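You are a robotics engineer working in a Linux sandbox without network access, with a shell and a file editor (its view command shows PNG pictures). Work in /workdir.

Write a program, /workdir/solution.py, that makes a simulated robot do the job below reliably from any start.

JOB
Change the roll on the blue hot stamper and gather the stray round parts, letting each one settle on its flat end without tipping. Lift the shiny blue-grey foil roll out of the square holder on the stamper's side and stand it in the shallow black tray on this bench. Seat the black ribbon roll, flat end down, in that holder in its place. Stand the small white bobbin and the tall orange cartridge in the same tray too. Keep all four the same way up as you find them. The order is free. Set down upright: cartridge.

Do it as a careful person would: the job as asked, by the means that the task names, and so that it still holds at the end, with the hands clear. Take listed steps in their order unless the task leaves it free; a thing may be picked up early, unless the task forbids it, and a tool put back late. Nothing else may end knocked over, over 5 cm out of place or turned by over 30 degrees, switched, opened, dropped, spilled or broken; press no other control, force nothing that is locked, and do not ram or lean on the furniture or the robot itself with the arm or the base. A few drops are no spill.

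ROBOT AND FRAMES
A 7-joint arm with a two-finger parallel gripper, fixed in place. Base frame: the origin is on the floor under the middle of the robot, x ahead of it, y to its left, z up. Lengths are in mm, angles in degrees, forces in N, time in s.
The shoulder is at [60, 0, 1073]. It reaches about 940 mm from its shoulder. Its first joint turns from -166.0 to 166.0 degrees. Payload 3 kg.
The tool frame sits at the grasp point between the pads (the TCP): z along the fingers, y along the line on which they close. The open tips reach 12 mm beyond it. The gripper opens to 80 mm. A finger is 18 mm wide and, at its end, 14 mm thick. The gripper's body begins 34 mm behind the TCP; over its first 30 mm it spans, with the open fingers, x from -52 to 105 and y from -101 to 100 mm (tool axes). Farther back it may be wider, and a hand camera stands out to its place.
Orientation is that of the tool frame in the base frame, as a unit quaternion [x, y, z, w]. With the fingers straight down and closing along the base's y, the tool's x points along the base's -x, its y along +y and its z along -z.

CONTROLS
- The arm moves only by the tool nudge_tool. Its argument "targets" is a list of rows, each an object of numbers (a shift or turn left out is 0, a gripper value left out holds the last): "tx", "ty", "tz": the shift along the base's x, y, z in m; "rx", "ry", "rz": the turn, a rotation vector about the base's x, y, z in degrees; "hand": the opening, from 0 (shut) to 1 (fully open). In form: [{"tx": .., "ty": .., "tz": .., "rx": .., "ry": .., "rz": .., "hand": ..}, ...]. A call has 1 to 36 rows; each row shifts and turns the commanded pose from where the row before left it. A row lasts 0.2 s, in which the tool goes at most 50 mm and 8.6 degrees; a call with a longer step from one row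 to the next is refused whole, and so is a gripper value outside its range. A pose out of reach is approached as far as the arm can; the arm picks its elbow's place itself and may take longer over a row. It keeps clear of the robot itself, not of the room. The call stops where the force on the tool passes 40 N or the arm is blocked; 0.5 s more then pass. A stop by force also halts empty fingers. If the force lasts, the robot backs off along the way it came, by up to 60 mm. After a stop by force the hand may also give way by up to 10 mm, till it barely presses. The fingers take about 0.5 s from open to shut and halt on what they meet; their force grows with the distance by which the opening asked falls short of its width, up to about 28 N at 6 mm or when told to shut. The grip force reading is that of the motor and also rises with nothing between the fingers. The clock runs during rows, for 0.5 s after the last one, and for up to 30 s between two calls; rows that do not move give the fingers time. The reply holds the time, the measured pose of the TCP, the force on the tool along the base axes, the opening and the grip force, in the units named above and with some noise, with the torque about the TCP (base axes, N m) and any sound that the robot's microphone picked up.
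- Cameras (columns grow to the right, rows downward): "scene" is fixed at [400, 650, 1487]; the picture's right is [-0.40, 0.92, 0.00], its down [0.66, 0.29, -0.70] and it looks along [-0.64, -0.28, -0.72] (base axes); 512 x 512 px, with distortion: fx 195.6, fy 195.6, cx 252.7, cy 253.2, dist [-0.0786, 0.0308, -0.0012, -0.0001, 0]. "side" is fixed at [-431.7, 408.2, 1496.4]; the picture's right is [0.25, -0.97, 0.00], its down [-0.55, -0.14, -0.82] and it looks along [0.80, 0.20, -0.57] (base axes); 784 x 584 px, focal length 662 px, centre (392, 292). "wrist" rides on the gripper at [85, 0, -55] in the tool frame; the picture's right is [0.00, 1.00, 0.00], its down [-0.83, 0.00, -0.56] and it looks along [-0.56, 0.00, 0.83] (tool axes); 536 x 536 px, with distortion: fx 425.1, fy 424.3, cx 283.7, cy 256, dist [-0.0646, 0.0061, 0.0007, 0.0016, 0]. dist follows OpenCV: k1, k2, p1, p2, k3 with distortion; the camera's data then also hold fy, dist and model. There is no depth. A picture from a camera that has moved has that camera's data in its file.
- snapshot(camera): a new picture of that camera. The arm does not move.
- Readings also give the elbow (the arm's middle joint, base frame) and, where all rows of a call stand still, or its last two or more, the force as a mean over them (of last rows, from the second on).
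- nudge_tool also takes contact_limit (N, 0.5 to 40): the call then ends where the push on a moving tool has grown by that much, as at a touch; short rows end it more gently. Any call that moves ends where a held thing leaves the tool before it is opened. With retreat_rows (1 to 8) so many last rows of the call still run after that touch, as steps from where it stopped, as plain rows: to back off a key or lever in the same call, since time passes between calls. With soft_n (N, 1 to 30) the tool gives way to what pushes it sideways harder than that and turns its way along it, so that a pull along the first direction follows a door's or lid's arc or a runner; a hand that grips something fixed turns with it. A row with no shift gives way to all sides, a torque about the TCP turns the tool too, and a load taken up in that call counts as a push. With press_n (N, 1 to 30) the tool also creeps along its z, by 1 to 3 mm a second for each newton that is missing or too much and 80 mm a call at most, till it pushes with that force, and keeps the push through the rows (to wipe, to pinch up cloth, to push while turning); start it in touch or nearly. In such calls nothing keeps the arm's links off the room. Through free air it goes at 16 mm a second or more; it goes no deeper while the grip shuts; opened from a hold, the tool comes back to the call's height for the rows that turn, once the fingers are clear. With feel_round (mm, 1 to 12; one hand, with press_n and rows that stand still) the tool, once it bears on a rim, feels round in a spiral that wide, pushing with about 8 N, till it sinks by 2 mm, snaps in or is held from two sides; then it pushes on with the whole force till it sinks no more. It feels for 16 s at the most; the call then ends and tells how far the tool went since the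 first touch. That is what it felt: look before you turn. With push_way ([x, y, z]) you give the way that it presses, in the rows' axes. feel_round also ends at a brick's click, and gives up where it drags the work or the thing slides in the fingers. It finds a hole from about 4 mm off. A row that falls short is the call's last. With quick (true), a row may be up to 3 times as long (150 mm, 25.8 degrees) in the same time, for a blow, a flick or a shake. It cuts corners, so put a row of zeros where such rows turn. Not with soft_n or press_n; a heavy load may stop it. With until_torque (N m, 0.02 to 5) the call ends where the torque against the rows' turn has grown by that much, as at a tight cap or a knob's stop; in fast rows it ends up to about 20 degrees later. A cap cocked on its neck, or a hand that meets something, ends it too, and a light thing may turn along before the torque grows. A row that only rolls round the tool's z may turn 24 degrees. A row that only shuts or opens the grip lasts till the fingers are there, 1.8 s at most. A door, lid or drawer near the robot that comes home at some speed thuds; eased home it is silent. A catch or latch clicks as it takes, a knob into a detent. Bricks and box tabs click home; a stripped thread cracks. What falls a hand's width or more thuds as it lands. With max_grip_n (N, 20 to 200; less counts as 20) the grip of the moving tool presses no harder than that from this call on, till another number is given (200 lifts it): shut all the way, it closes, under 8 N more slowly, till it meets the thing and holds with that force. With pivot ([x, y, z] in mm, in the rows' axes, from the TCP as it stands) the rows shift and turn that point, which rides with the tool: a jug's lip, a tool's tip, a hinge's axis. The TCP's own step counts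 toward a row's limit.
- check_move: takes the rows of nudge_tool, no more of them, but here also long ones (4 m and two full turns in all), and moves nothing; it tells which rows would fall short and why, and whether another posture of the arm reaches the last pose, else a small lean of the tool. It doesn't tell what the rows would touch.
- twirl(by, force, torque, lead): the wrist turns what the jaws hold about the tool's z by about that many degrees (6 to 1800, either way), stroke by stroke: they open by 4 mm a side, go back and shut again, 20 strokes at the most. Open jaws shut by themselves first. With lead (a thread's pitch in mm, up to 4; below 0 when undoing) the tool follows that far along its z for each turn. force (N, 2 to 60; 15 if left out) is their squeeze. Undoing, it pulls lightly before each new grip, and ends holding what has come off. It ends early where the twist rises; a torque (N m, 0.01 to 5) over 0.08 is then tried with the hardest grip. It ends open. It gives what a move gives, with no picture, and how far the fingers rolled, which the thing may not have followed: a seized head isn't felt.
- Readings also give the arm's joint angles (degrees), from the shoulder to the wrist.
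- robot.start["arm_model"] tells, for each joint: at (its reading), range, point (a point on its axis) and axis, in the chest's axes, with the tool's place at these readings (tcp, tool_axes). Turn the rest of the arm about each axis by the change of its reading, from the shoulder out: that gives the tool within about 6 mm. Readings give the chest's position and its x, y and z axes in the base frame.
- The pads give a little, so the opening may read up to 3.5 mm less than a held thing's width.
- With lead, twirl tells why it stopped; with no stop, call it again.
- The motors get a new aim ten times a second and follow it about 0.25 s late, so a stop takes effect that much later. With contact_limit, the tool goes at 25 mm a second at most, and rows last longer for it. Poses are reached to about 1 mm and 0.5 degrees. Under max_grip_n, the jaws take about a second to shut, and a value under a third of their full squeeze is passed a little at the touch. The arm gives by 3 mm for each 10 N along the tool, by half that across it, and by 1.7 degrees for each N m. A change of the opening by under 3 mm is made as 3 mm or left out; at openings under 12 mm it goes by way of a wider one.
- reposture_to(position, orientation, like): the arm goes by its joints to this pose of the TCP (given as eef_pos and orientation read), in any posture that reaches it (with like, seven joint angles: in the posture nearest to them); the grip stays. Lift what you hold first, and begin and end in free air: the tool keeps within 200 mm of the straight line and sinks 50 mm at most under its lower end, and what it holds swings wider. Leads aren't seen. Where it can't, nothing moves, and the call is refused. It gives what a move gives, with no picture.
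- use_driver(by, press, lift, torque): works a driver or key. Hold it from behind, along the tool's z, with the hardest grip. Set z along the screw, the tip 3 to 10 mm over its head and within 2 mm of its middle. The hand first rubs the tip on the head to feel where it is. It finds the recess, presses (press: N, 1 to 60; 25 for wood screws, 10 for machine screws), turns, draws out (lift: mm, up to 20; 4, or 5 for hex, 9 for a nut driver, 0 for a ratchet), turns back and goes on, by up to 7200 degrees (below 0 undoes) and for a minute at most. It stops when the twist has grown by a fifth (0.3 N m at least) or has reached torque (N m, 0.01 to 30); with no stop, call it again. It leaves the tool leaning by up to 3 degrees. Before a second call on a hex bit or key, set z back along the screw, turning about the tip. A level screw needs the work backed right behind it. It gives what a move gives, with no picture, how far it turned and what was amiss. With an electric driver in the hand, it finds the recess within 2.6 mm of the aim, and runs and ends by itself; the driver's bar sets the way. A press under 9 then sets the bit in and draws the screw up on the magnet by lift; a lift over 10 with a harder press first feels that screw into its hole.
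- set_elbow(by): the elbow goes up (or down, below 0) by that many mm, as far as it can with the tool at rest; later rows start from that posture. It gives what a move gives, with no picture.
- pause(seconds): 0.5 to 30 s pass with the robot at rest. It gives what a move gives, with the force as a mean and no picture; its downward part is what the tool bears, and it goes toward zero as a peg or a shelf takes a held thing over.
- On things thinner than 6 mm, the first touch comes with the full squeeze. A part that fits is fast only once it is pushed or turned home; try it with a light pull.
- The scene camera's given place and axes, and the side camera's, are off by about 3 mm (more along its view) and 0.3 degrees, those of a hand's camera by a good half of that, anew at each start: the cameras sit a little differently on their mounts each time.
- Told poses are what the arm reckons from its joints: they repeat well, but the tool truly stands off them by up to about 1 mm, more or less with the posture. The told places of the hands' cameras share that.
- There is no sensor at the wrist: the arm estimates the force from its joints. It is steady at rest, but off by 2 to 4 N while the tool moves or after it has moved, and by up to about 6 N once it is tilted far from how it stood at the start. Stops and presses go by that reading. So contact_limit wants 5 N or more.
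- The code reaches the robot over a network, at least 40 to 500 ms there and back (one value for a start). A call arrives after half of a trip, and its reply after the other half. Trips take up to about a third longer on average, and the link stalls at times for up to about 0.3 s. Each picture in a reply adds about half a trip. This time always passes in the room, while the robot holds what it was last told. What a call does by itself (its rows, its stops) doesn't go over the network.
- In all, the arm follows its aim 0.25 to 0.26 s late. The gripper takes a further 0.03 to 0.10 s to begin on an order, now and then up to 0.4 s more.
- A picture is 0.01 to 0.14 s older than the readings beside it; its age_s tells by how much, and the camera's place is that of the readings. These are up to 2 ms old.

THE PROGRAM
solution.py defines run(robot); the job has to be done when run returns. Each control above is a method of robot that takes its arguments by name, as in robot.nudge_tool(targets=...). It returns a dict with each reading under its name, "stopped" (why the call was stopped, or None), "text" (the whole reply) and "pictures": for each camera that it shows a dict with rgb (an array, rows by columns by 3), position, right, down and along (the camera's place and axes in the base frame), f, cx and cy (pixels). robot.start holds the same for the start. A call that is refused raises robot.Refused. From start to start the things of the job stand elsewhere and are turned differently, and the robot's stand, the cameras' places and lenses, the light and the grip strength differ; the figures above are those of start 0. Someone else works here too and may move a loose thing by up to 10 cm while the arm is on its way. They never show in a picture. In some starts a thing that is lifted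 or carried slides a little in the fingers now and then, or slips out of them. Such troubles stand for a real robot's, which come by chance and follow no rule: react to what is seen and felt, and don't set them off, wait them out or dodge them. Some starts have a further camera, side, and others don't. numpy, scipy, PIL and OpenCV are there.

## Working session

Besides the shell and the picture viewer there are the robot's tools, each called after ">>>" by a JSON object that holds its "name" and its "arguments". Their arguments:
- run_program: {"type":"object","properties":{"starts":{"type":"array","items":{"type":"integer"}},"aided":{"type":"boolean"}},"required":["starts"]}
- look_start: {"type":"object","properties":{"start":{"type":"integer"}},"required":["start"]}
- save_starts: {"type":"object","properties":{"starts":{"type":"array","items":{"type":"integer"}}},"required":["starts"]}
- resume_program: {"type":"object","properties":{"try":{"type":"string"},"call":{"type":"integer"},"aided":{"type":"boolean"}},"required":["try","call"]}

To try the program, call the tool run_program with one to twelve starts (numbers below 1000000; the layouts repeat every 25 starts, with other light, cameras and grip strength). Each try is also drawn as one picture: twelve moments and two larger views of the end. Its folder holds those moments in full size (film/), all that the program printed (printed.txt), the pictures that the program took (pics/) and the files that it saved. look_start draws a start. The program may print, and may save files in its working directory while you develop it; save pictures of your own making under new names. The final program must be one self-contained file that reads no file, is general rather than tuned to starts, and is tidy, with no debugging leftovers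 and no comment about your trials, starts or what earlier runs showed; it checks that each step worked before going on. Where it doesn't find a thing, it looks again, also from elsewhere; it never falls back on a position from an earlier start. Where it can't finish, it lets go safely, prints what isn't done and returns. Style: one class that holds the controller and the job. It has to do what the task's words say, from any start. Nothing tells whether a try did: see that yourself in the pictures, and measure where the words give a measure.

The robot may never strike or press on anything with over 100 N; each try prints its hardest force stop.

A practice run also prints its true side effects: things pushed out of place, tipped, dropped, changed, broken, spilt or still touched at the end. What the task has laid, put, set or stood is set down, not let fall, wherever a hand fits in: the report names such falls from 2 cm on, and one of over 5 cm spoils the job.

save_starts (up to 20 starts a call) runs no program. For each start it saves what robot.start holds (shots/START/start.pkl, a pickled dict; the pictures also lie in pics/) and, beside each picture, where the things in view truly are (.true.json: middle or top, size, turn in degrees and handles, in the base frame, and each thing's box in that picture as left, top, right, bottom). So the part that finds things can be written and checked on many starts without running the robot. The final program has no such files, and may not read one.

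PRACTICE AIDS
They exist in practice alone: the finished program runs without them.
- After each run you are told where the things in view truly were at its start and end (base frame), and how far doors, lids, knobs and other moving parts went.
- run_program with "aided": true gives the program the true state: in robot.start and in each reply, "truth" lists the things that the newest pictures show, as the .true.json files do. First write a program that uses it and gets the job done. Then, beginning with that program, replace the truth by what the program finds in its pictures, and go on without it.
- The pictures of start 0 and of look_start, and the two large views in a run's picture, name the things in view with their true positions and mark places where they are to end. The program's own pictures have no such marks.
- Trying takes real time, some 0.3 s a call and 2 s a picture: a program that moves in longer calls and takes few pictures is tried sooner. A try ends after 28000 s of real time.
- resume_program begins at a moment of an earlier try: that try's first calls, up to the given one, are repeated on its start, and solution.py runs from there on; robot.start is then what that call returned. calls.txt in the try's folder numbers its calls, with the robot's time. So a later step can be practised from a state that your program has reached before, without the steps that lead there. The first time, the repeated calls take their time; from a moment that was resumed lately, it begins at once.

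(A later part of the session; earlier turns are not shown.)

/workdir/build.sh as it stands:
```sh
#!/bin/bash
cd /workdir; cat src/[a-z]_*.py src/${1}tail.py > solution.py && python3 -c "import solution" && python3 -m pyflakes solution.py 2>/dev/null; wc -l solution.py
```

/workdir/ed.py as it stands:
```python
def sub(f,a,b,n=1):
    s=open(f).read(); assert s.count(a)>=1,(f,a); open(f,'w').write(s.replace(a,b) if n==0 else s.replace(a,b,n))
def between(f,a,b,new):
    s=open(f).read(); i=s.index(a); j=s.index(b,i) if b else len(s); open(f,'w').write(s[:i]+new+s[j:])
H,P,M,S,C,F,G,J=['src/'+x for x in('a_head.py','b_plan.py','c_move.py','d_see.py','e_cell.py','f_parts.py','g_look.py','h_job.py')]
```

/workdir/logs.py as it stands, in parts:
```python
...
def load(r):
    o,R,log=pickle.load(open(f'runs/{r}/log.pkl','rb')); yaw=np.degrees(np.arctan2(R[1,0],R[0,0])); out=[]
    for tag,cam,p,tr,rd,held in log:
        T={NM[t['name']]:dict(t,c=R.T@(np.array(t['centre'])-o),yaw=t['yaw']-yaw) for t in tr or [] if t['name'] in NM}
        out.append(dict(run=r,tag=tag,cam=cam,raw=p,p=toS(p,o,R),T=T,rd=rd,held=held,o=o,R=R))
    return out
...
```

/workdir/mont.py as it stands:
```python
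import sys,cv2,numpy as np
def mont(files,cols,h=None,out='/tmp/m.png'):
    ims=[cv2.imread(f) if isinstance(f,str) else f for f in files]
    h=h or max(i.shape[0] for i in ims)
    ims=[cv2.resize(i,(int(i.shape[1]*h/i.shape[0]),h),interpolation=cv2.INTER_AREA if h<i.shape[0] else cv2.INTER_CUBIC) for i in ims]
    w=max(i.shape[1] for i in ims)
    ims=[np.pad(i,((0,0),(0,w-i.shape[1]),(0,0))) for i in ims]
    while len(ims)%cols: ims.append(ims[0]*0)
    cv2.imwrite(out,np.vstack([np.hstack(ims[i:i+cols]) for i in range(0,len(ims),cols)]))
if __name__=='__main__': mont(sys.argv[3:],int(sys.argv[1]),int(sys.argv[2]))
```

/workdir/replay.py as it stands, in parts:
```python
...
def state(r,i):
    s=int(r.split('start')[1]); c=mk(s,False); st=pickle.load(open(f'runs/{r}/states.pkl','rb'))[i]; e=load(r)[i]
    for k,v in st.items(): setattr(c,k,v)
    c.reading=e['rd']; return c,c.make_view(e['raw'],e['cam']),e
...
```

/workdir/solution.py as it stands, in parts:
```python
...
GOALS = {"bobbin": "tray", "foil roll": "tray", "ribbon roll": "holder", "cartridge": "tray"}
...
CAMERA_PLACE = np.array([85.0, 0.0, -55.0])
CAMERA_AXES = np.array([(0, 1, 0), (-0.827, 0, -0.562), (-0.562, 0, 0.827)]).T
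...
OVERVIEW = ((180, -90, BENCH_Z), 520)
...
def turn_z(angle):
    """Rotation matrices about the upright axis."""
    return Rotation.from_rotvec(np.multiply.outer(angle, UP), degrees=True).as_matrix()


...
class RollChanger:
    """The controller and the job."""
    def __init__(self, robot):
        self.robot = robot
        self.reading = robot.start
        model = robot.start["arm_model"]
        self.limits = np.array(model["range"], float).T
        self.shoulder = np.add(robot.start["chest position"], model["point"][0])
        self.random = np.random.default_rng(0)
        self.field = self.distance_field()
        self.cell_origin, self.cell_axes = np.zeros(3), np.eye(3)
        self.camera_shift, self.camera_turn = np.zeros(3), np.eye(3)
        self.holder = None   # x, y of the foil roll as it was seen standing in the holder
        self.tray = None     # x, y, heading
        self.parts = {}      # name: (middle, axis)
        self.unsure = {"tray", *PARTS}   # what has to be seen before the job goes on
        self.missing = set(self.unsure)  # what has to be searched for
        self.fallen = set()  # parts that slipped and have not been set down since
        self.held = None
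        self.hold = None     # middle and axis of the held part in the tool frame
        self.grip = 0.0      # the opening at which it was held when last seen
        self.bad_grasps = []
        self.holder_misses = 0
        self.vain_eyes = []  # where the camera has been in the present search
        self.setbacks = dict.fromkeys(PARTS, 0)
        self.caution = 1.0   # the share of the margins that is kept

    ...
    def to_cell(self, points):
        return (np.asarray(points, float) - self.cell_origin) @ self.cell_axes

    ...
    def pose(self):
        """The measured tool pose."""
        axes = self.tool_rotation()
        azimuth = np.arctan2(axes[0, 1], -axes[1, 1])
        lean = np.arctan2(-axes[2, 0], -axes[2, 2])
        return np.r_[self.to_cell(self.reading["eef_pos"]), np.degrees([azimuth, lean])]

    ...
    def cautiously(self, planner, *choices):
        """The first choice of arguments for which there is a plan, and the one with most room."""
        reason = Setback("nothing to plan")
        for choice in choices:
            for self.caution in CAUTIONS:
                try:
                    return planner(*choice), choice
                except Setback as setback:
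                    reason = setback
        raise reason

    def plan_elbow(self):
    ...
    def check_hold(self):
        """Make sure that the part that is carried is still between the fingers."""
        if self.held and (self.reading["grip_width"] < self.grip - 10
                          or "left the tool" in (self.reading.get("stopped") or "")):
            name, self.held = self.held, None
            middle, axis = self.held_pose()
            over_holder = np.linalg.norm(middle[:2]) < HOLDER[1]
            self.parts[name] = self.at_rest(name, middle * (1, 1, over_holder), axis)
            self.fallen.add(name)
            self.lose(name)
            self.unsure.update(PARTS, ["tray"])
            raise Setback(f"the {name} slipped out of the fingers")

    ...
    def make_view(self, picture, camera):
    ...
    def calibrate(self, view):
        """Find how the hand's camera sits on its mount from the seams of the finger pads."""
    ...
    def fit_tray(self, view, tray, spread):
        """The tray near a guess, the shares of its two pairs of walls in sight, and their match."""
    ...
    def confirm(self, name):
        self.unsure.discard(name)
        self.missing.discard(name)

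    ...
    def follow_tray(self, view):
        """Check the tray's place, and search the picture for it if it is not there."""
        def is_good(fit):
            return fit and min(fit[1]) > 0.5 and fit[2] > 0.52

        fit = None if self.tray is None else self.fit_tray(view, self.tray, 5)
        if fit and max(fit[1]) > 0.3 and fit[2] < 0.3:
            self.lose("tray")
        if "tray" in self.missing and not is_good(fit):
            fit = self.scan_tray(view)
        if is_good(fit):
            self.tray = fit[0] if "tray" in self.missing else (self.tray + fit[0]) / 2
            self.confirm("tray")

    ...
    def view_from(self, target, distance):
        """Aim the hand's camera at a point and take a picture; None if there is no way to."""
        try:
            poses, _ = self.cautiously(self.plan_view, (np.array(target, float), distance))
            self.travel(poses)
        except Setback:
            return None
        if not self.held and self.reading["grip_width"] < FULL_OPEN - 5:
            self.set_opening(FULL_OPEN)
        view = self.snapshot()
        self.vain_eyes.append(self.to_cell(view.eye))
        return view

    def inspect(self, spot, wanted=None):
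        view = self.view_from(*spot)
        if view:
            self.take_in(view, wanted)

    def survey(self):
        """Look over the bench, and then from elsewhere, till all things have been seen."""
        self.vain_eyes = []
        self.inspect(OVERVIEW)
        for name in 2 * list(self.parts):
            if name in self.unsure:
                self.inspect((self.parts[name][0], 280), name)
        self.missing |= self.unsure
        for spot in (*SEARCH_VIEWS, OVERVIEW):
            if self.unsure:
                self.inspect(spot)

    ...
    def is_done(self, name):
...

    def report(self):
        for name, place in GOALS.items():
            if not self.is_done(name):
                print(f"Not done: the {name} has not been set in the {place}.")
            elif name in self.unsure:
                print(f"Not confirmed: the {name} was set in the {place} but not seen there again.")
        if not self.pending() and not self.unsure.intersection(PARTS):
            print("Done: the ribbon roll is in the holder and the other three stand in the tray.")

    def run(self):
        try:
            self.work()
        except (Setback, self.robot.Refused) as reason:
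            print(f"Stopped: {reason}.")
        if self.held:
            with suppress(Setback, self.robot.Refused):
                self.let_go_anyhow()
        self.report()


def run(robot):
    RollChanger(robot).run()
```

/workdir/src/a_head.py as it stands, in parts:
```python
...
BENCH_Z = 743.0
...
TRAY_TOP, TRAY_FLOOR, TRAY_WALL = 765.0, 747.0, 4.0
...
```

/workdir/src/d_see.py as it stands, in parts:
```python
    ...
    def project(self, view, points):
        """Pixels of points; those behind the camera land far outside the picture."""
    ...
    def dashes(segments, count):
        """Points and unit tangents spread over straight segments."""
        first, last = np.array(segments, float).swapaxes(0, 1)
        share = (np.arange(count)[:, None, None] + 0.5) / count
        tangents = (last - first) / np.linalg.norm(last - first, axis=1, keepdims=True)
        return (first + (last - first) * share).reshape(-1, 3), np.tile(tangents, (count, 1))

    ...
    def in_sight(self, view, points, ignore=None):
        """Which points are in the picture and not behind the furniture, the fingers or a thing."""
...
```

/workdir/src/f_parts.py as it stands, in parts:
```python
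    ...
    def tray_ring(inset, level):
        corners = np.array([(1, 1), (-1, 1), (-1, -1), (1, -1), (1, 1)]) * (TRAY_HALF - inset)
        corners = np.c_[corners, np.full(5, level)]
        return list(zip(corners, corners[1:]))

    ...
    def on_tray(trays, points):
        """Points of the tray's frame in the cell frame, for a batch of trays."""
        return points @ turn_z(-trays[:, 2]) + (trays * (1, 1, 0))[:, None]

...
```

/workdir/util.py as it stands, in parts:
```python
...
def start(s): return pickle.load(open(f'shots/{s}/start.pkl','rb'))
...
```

View /tmp/m.png

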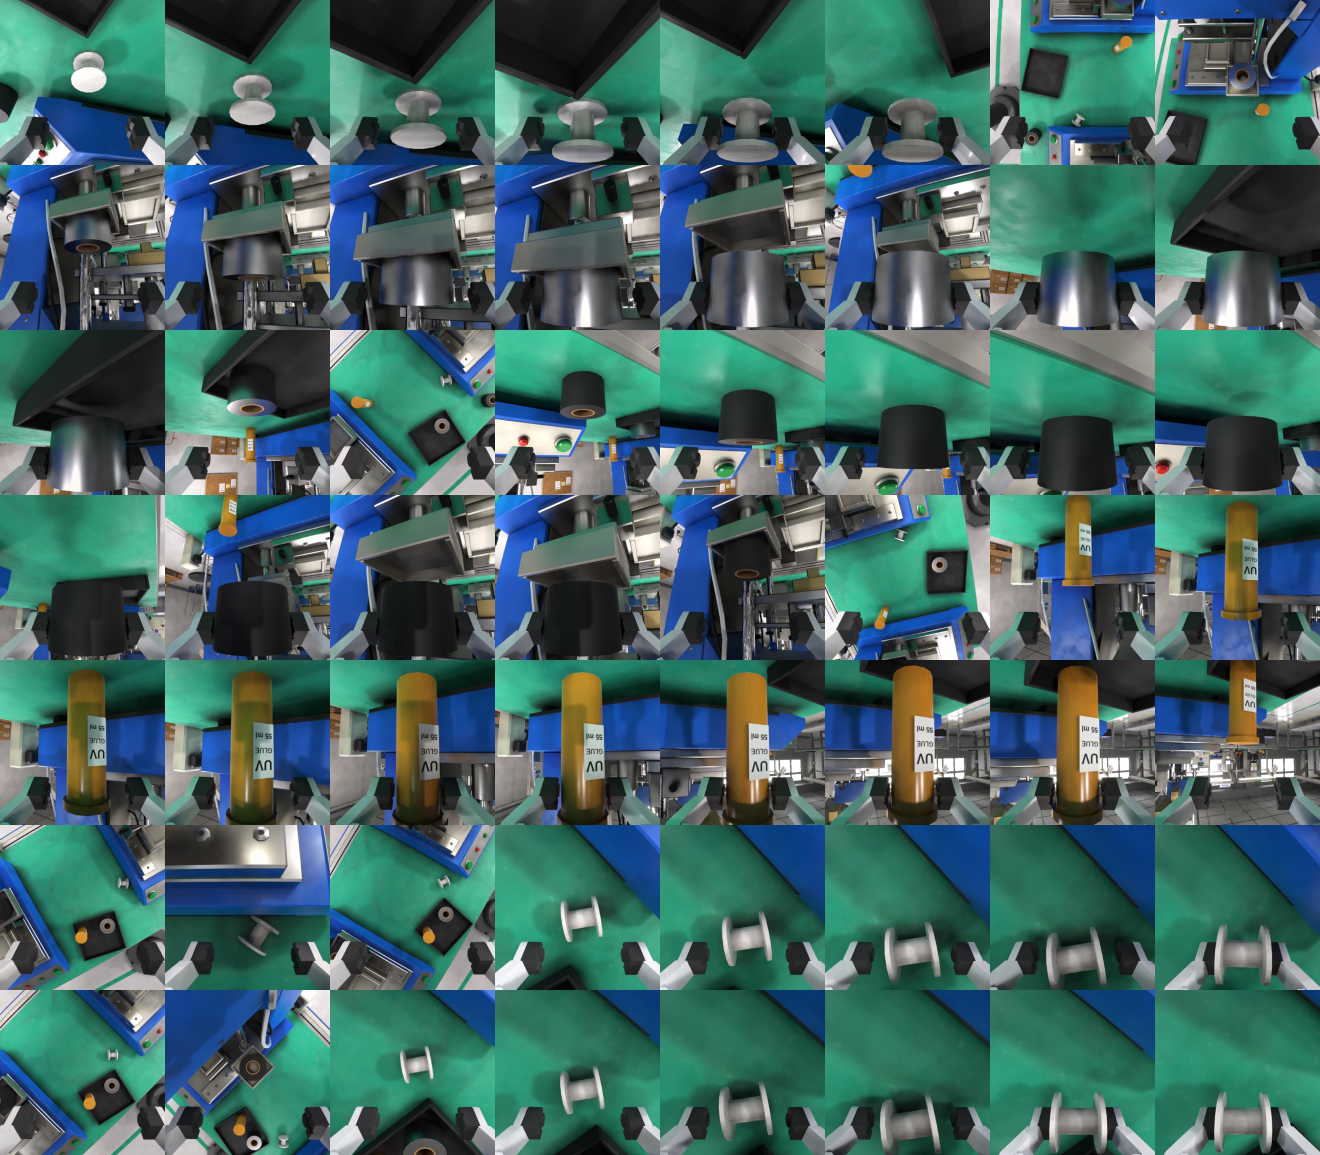

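```bash
cd /workdir/runs/017_start53/pics; python3 /workdir/mont.py 9 150 $(ls *wrist.png | sed -n 60,127p); ls *wrist.png | sed -n 60,127p | cut -c1-3 | paste -sd' ' | fold -w 36
```

```text
188 191 193 197 201 204 206 208 210 
214 216 218 220 224 226 228 231 234 
239 241 243 248 250 255 257 259 262 
265 268 271 274 277 279 281 284 288 
290 293 295 298 300 303 305 307 311 
313 315 317 319 321 324 327 332 334 
338 340 344 346 348 350 353 355 358 
360 362 366 369 371
```

View /tmp/m.png

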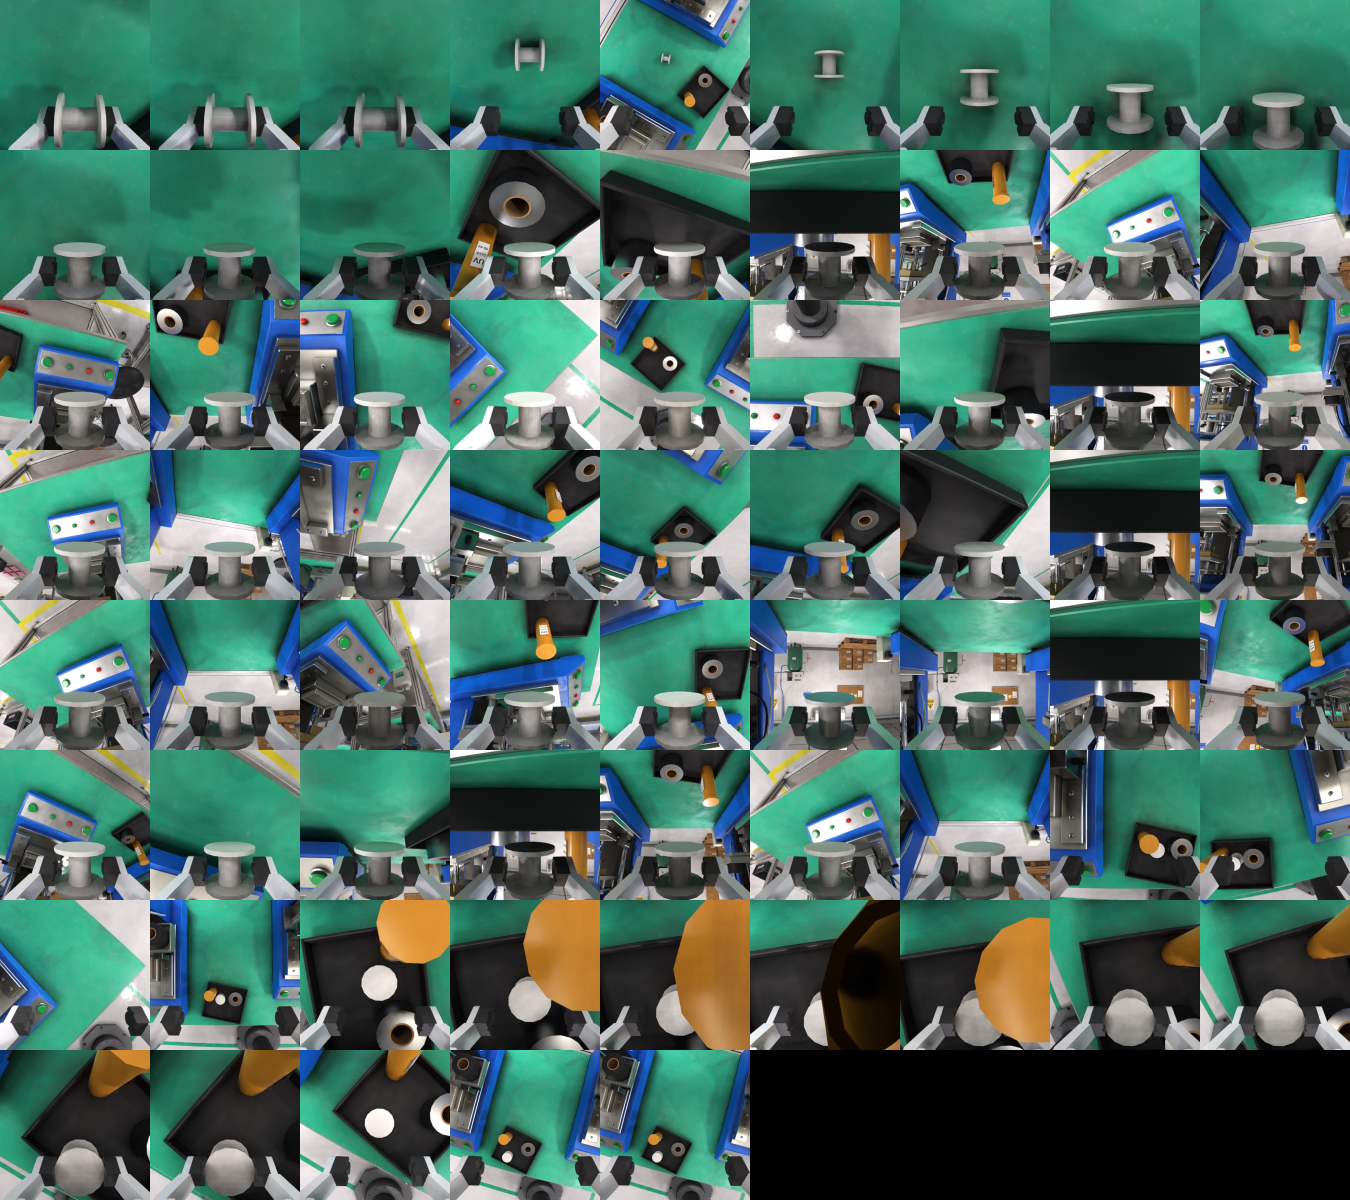

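```bash
cd /workdir && grep -h "TRUTH MOVED" runs/0*/dbg.txt | awk '{print $3}' | sort | uniq -c; grep "TRUTH MOVED tray" runs/0*/dbg.txt | head; cat > fromfinal.py <<'E'
"""views of a run made with the final build, from its pics folder"""
import json,cv2,pickle,types,numpy as np
from solution import *
def ctl(holder,yaw):
    s0=pickle.load(open('shots/0/start.pkl','rb'))
    c=RollChanger(types.SimpleNamespace(start=s0,Refused=KeyError)); c.cell_origin=np.array([*holder,0.]); c.cell_axes=turn_z(yaw); return c
def view(c,run,n,width):
    p=json.load(open(f'runs/{run}/pics/{n:03d}_wrist.json')); p['rgb']=cv2.imread(f'runs/{run}/pics/{n:03d}_wrist.png')[...,::-1].copy()
    A=np.array([p['right'],p['down'],p['along']]).T; T=A@np.linalg.inv(CAMERA_AXES)
    c.reading=dict(c.reading,eef_pos=np.array(p['position'])-T@CAMERA_PLACE,orientation=Rotation.from_matrix(T).as_quat(),grip_width=width)
    return c.make_view(p,'wrist')
E
cat > /tmp/t53.py <<'E'
import sys; sys.path.insert(0,'/workdir')
from fromfinal import *
np.set_printoptions(suppress=True,precision=2)
c=ctl((790,480),-90); R='017_start53'
c.calibrate(view(c,R,0,80))
tray=np.r_[c.to_cell([570,323,0])[:2],168+90]
for n in (224,226,228,231,243,250,255,257,259,277,279,303,317,324,327):
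    c.tray=tray; v=view(c,R,n,38); f=c.fit_tray(v,tray,5)
    print(n,'eye',c.to_cell(v.eye),'pose',c.pose(),'d',f[0]-tray,np.array(f[1]),'%.2f'%f[2])
E
OMP_NUM_THREADS=1 python3 /tmp/t53.py; sed -n '/^2[78][0-9] /p' runs/017_start53/calls.txt | tr '\n' ';'
```

```text
      4 bobbin
      5 cartridge
      1 foil
      5 ribbon
      1 tray
runs/008_start11/dbg.txt:   TRUTH MOVED tray [ 113. -222.  754.] [  97. -267.  754.] 0
224 eye [ 174.7 -359.9  845.9] pose [ 155.7  -268.22  807.35  -78.27   10.52] d [-1.31  1.23 -0.03] [0.53 0.78] 0.77
226 eye [ 150.8 -358.1  761.6] pose [ 166.96 -265.5   799.23  -99.87   54.72] d [1.89 1.03 2.53] [0.53 0.75] 0.16
228 eye [  99.1 -396.1 1010.9] pose [ 125.31 -298.37 1007.34 -105.01   30.89] d [-0.84  0.09  0.43] [0.66 0.5 ] 0.75
231 eye [ 383.9 -415.5 1102.4] pose [ 429.46 -336.94 1057.64 -120.13    6.67] d [0. 0. 0.] [0. 0.] 0.00
243 eye [ 291.9 -139.2 1081.7] pose [ 291.76  -74.49 1003.82  -89.98  -17.37] d [-0.25  0.22  0.23] [0.22 0.47] 0.99
250 eye [ 245.1 -201.9 1246.9] pose [ 265.67 -236.65 1154.05  119.82  -33.6 ] d [-0.43 -0.31  0.08] [1. 1.] 0.85
255 eye [ 320.  -299.3 1102.6] pose [ 320.05 -255.3  1011.41  -90.05  -31.34] d [-0.76  1.74 -0.1 ] [0.5  0.38] 0.83
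257 eye [ 236.8 -362.1  853.1] pose [ 250.35 -269.44  814.59  -98.32   10.55] d [-0.68  0.76  0.03] [0.5  0.25] 0.64
259 eye [ 151.8 -358.   759.9] pose [ 167.41 -265.59  798.24  -99.62   55.15] d [ 1.56  2.   -0.55] [0.53 0.75] 0.16
277 eye [ 382.7  -76.7 1065.7] pose [ 309.75 -119.01 1009.67   30.32   -0.7 ] d [-0.7  -0.44 -0.34] [1. 1.] 0.57
279 eye [339.1 -80.5 964.9] pose [ 250.29 -107.27  924.28   17.01    9.25] d [-0.04 -1.05 -0.1 ] [0.88 0.88] 0.78
303 eye [ 272.1 -175.8  908. ] pose [257.22 -82.54 944.52 -81.05  54.05] d [0. 0. 0.] [0. 0.] 0.00
317 eye [ 308.7 -370.1  813.8] pose [ 304.39 -269.06  808.82  -87.56   30.09] d [-3.08  2.27  0.37] [0.38 0.28] 0.75
324 eye [ 383.3 -417.5 1102.5] pose [ 428.35 -338.52 1057.96 -119.65    6.81] d [0. 0. 0.] [0. 0.] 0.00
327 eye [ 180.8 -129.7 1099.2] pose [ 181.19  -33.42 1067.87  -90.19   14.88] d [0. 0. 0.] [0. 0.] 0.00
270 697.7 s snapshot;271 702.2 s nudge_tool;272 702.4 s snapshot;273 706.6 s nudge_tool;274 706.8 s snapshot;275 713.0 s nudge_tool;276 713.2 s snapshot;277 720.2 s nudge_tool;278 720.4 s snapshot;279 726.4 s nudge_tool;280 730.3 s nudge_tool;281 730.5 s snapshot;282 733.5 s nudge_tool;283 741.0 s nudge_tool;284 746.1 s nudge_tool;285 747.4 s nudge_tool;286 747.6 s snapshot;287 753.7 s nudge_tool;288 753.8 s snapshot;289 758.9 s nudge_tool;
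```

```bash
cd /workdir && cat replay.py | head -30; cat > /tmp/trayh.py <<'E'
import sys,glob; sys.path.insert(0,'/workdir')
from replay import *
rows=[]
for d in sorted(glob.glob('runs/01[0456]_*')):
    r=d[5:]; o,R,log=pickle.load(open(d+'/log.pkl','rb')); S=pickle.load(open(d+'/states.pkl','rb'))
    for i,(e,st) in enumerate(zip(log,S)):
        if st['tray'] is None or e[1]!='wrist': continue
        eye=(np.array(e[2]['position'])-st['cell_origin'])@st['cell_axes']
        if eye[2]>880: continue
        c,v,_=state(r,i); f=c.fit_tray(v,c.tray,5)
        if max(f[1])>0.3: rows.append((eye[2],f[2],min(f[1]),np.hypot(*(f[0]-c.tray)[:2]),r,i))
a=np.array([x[:4] for x in rows])
for lo,hi in((700,770),(770,780),(780,790),(790,800),(800,815),(815,840),(840,880)):
    m=a[(a[:,0]>=lo)&(a[:,0]<hi)]
    if len(m): print(lo,hi,len(m),np.quantile(m[:,1],[0,.1,.5]).round(2),'shift max',m[:,3].max().round(1))
print([(round(x[0]),round(x[1],2),x[4],x[5]) for x in rows if x[1]<.35])
E
OMP_NUM_THREADS=1 timeout 550 python3 /tmp/trayh.py
```

```text
from dev import *
def state(r,i):
    s=int(r.split('start')[1]); c=mk(s,False); st=pickle.load(open(f'runs/{r}/states.pkl','rb'))[i]; e=load(r)[i]
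    for k,v in st.items(): setattr(c,k,v)
    c.reading=e['rd']; return c,c.make_view(e['raw'],e['cam']),e
def draw(c,v,e,items,scale=1.5):
    im=cv2.resize(np.ascontiguousarray(e['raw']['rgb'][...,::-1]),None,fx=scale,fy=scale,interpolation=cv2.INTER_CUBIC)
    for name,m,a,col in items:
        p,_,w=c.outline(v,name,m[None],a[None],24)
        for (x,y),k in zip(c.project(v,p)[0],w[0]):
            if k>0: cv2.circle(im,(int((x+.5)*scale),int((y+.5)*scale)),1,col,-1)
    return imTraceback (most recent call last):
  File "/tmp/trayh.py", line 10, in <module>
    c,v,_=state(r,i); f=c.fit_tray(v,c.tray,5)
          ~~~~~^^^^^
  File "/workdir/replay.py", line 3, in state
    s=int(r.split('start')[1]); c=mk(s,False); st=pickle.load(open(f'runs/{r}/states.pkl','rb'))[i]; e=load(r)[i]
                                  ~~^^^^^^^^^
  File "/workdir/dev.py", line 9, in mk
    r=Rb(); r.start=start(s)
                    ~~~~~^^^
  File "/workdir/util.py", line 8, in start
    def start(s): return pickle.load(open(f'shots/{s}/start.pkl','rb'))
                                     ~~~~^^^^^^^^^^^^^^^^^^^^^^^^^^^^^
FileNotFoundError: [Errno 2] No such file or directory: 'shots/40/start.pkl'
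```

```bash
cd /workdir && sed -i 's/c=mk(s,False); st=/c=mk(s%25,False); st=/' replay.py && sed -i "s/\[0456\]/[045]/" /tmp/trayh.py && OMP_NUM_THREADS=1 timeout 570 python3 /tmp/trayh.py
```

```text
700 770 5 [0.2 0.3 0.4] shift max 12.4
770 780 6 [0.5 0.6 0.7] shift max 11.7
780 790 9 [0.4 0.4 0.5] shift max 10.5
790 800 18 [0.4 0.5 0.6] shift max 7.8
800 815 31 [0.2 0.4 0.5] shift max 5.6
815 840 31 [0.4 0.5 0.7] shift max 6.8
840 880 62 [0.3 0.6 0.8] shift max 5.7
[(746, np.float64(0.22), '010_start16', 25), (760, np.float64(0.33), '014_start17', 24), (865, np.float64(0.33), '014_start24', 31), (810, np.float64(0.2), '015_start17', 28), (804, np.float64(0.26), '015_start44', 24)]
```

```bash
cd /workdir && grep -A3 "pic28 " runs/015_start17/dbg.txt | cut -c1-170;  grep -A3 "pic24 " runs/015_start44/dbg.txt | cut -c1-170; grep -c "'tra" runs/01[045]_*/dbg.txt | grep -v ":0"; grep -B3 -A6 "TRUTH MOVED tray" runs/008_start11/dbg.txt | cut -c1-170; python3 - <<'E'
from replay import *
from mont import mont
ims=[]
for r,i in (('015_start17',28),('015_start44',24),('014_start24',31),('010_start16',25)):
    c,v,e=state(r,i); im=np.ascontiguousarray(e['raw']['rgb'][...,::-1])
    for lev in (TRAY_TOP,BENCH_Z):
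        p,_=c.dashes(c.tray_ring(0,lev),30); P=c.on_tray(c.tray[None],p); s=c.in_sight(v,P[0],'tray')
        for (x,y),k in zip(c.project(v,P)[0],s):
            if k: cv2.circle(im,(int(x),int(y)),2,(0,0,255) if lev>750 else (0,255,255),-1)
    ims.append(im); print(c.fit_tray(v,c.tray,5)[1:],c.to_cell(v.eye).round(),c.tray.round())
mont(ims,4,330)
E
```

```text
152.7 pic28 fetch [ 481.6 -277.8  804.1  -29.9   29.7] F[-2.3, 0.2, -0.3] w53.1 
    False unsure []  foi=0.2 tra=1.0 rib=0.3 bob=0.7 car=1.4 
plan plan_carry ('ribbon roll', 'holder') 1.0
158.8 pic29 deliver [ 319.4 -248.8  844.3  -33.4   30.4] F[-1.7, 0.0, 1.0] w53.1 
136.8 pic24 let_down [109.  -43.4 807.4  60.2  34.9] F[0.0, 3.4, 0.8] w55.3 
    False unsure []  foi=0.9 tra=1.8 rib=1.4 bob=1.1 car=1.8 
139.2 pic25 let_down [109.1 -42.1 794.9  60.1  34.9] F[-1.2, 3.0, 0.6] w55.3 
    False unsure []  foi=1.1 tra=1.8 rib=1.4 bob=1.1 car=1.8 
runs/010_start10/dbg.txt:7
runs/010_start11/dbg.txt:8
runs/010_start12/dbg.txt:9
runs/010_start16/dbg.txt:10
runs/010_start3/dbg.txt:9
runs/010_start9/dbg.txt:7
runs/014_start17/dbg.txt:9
runs/014_start18/dbg.txt:8
runs/014_start19/dbg.txt:6
runs/014_start20/dbg.txt:6
runs/014_start21/dbg.txt:6
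runs/014_start22/dbg.txt:7
runs/014_start23/dbg.txt:8
runs/014_start24/dbg.txt:6
runs/015_start17/dbg.txt:7
runs/015_start23/dbg.txt:7
runs/015_start40/dbg.txt:6
runs/015_start41/dbg.txt:6
runs/015_start42/dbg.txt:7
runs/015_start43/dbg.txt:7
runs/015_start44/dbg.txt:7
runs/015_start45/dbg.txt:6
plan plan_carry ('cartridge', 'tray') 1.0
333.0 pic49 let_down [  81.7 -165.2  865.6 -160.1  -15.3] F[-1.1, -1.6, -0.2] w35.8 
   TRUTH MOVED foil roll [  63. -235.  767.] [  50. -288.  767.] 0
   TRUTH MOVED tray [ 113. -222.  754.] [  97. -267.  754.] 0
   TRUTH MOVED bobbin [ 147. -192.  763.] [ 126. -232.  763.] 0
    False unsure ['tra!']  foi=77.4 tra=48.8 rib=7.2/t13 bob=45.3 car=20.1/t2 HOLD CHANGED [ 4.1 -0.  11.8] -8.4
Setback: the place for the cartridge has changed.
339.4 stop [ 121.9 -140.1  963.4 -161.6  -15.2] F[0.3, -0.5, 0.9] w0.0 stopped in row 13: the held thing left the tool; the commanded pose is
341.9 pic50 survey [  79.5 -201.4  961.6 -165.1  -34. ] F[0.9, -2.1, 1.0] w0.0 
    True unsure ['bob', 'car!', 'rib', 'tra!']  foi=79.1 tra=48.8 rib=7.2/t13 bob=45.3 car=75.9/t90 
([np.float64(0.59375), np.float64(0.5)], np.float64(0.2033278935729471)) [ 570. -328.  809.] [ 154. -211.   89.]
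([np.float64(0.5), np.float64(0.625)], np.float64(0.2574245329306719)) [157.  44. 805.] [104. -77. 109.]
([np.float64(0.5), np.float64(0.65625)], np.float64(0.3318678179646004)) [ 422. -329.  866.] [ 119. -246.  161.]
([np.float64(0.375), np.float64(0.03125)], np.float64(0.22314809020357065)) [ 503. -388.  743.] [139. -44.  97.]
```

View /tmp/m.png

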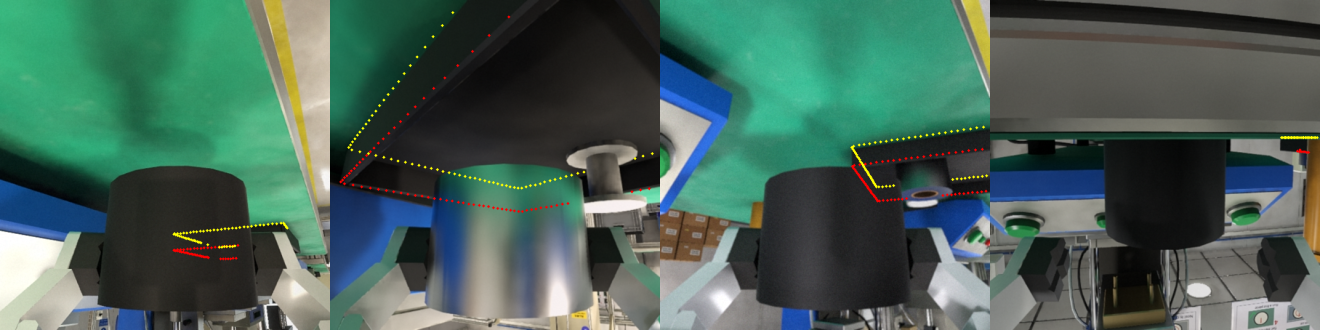

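```bash
cd /workdir && python3 - <<'E'
from ed import *
sub(G,'''        fit = None if self.tray is None else self.fit_tray(view, self.tray, 5)
''','''        if self.to_cell(view.eye)[2] < TRAY_TOP + 8:
            return  # its outline does not show from the level of its rim
        fit = None if self.tray is None else self.fit_tray(view, self.tray, 5)
''')
sub(G,'''        except Setback:
            return None
''','''        except Setback as setback:
            print(f"Setback on the way to a look: {setback}.")
            return None
''')
sub(G,'''        self.inspect(OVERVIEW)
        for name in 2''','''        self.inspect(((*self.tray[:2], BENCH_Z), 340) if self.held else OVERVIEW)
        for name in 2''')
sub(H,'''        self.fallen = set()  # parts that slipped and have not been set down since
''','''        self.dropped = set()  # parts that have slipped out of the fingers
        self.fallen = set()   # those of them that have not been set down since
''')
sub(M,'''            self.fallen.add(name)
''','''            self.dropped.add(name)
            self.fallen.add(name)
''')
between(J,"    def report(self):","    def run(self):",'''    def shortcoming(self, name):
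        """What is not done or not sure about a part, if anything."""
        if not self.is_done(name):
            return f"Not done: the {name} has not been set in the {GOALS[name]}."
        if name in self.unsure:
            return f"Not sure: the {name} was set in the {GOALS[name]} but not seen there again."
        if name in self.dropped and name != "cartridge":
            return (f"Not sure: the {name} stands in the {GOALS[name]}, but it fell on the way "
                    "and its ends look alike, so it may be the other way up.")
        return None

''')
sub(J,'''        self.report()
''','''        print("\\n".join(filter(None, map(self.shortcoming, GOALS)))
              or "Done: the ribbon roll is in the holder and the other three stand in the tray.")
''')
E
./build.sh && awk 'length>100{print FILENAME":"FNR": "$0}' src/[a-h]_*.py; tail -48 solution.py; OMP_NUM_THREADS=1 python3 - <<'E'
import sys; sys.path.insert(0,'/workdir')
from fromfinal import *
np.set_printoptions(suppress=True,precision=1)
c=ctl((790,480),-90); R='017_start53'; c.calibrate(view(c,R,0,80))
c.tray=np.r_[c.to_cell([570,323,0])[:2],258]; c.confirm('tray')
for n in (224,226,259): c.follow_tray(view(c,R,n,38)); print(n,'tray' in c.unsure,c.tray)
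print([c.shortcoming(n) for n in GOALS][:1])
E
```

```text
1749 solution.py
                self.setbacks[name] += 1
            if self.held and self.setbacks[self.held] >= MOST_SETBACKS - 2:
                self.let_go_anyhow()
        if not self.held or "tray" in self.unsure:
            self.survey()

    def work(self):
        """Move parts till a last look at all of them shows nothing more that can be done."""
        self.find_cell()
        if self.unsure:
            self.survey()
        checked = False
        for _ in range(MOST_STEPS):
            if self.held or self.ready():
                self.step()
                checked = False
            elif checked:
                break
            else:
                self.unsure.update(PARTS, ["tray"])
                self.survey()
                checked = True

    def shortcoming(self, name):
        """What is not done or not sure about a part, if anything."""
        if not self.is_done(name):
            return f"Not done: the {name} has not been set in the {GOALS[name]}."
        if name in self.unsure:
            return f"Not sure: the {name} was set in the {GOALS[name]} but not seen there again."
        if name in self.dropped and name != "cartridge":
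            return (f"Not sure: the {name} stands in the {GOALS[name]}, but it fell on the way "
                    "and its ends look alike, so it may be the other way up.")
        return None

    def run(self):
        try:
            self.work()
        except (Setback, self.robot.Refused) as reason:
            print(f"Stopped: {reason}.")
        if self.held:
            with suppress(Setback, self.robot.Refused):
                self.let_go_anyhow()
        print("\n".join(filter(None, map(self.shortcoming, GOALS)))
              or "Done: the ribbon roll is in the holder and the other three stand in the tray.")


def run(robot):
    RollChanger(robot).run()
224 False [ 156.3 -219.4  258. ]
226 False [ 156.3 -219.4  258. ]
259 False [ 156.3 -219.4  258. ]
['Not done: the bobbin has not been set in the tray.']
```

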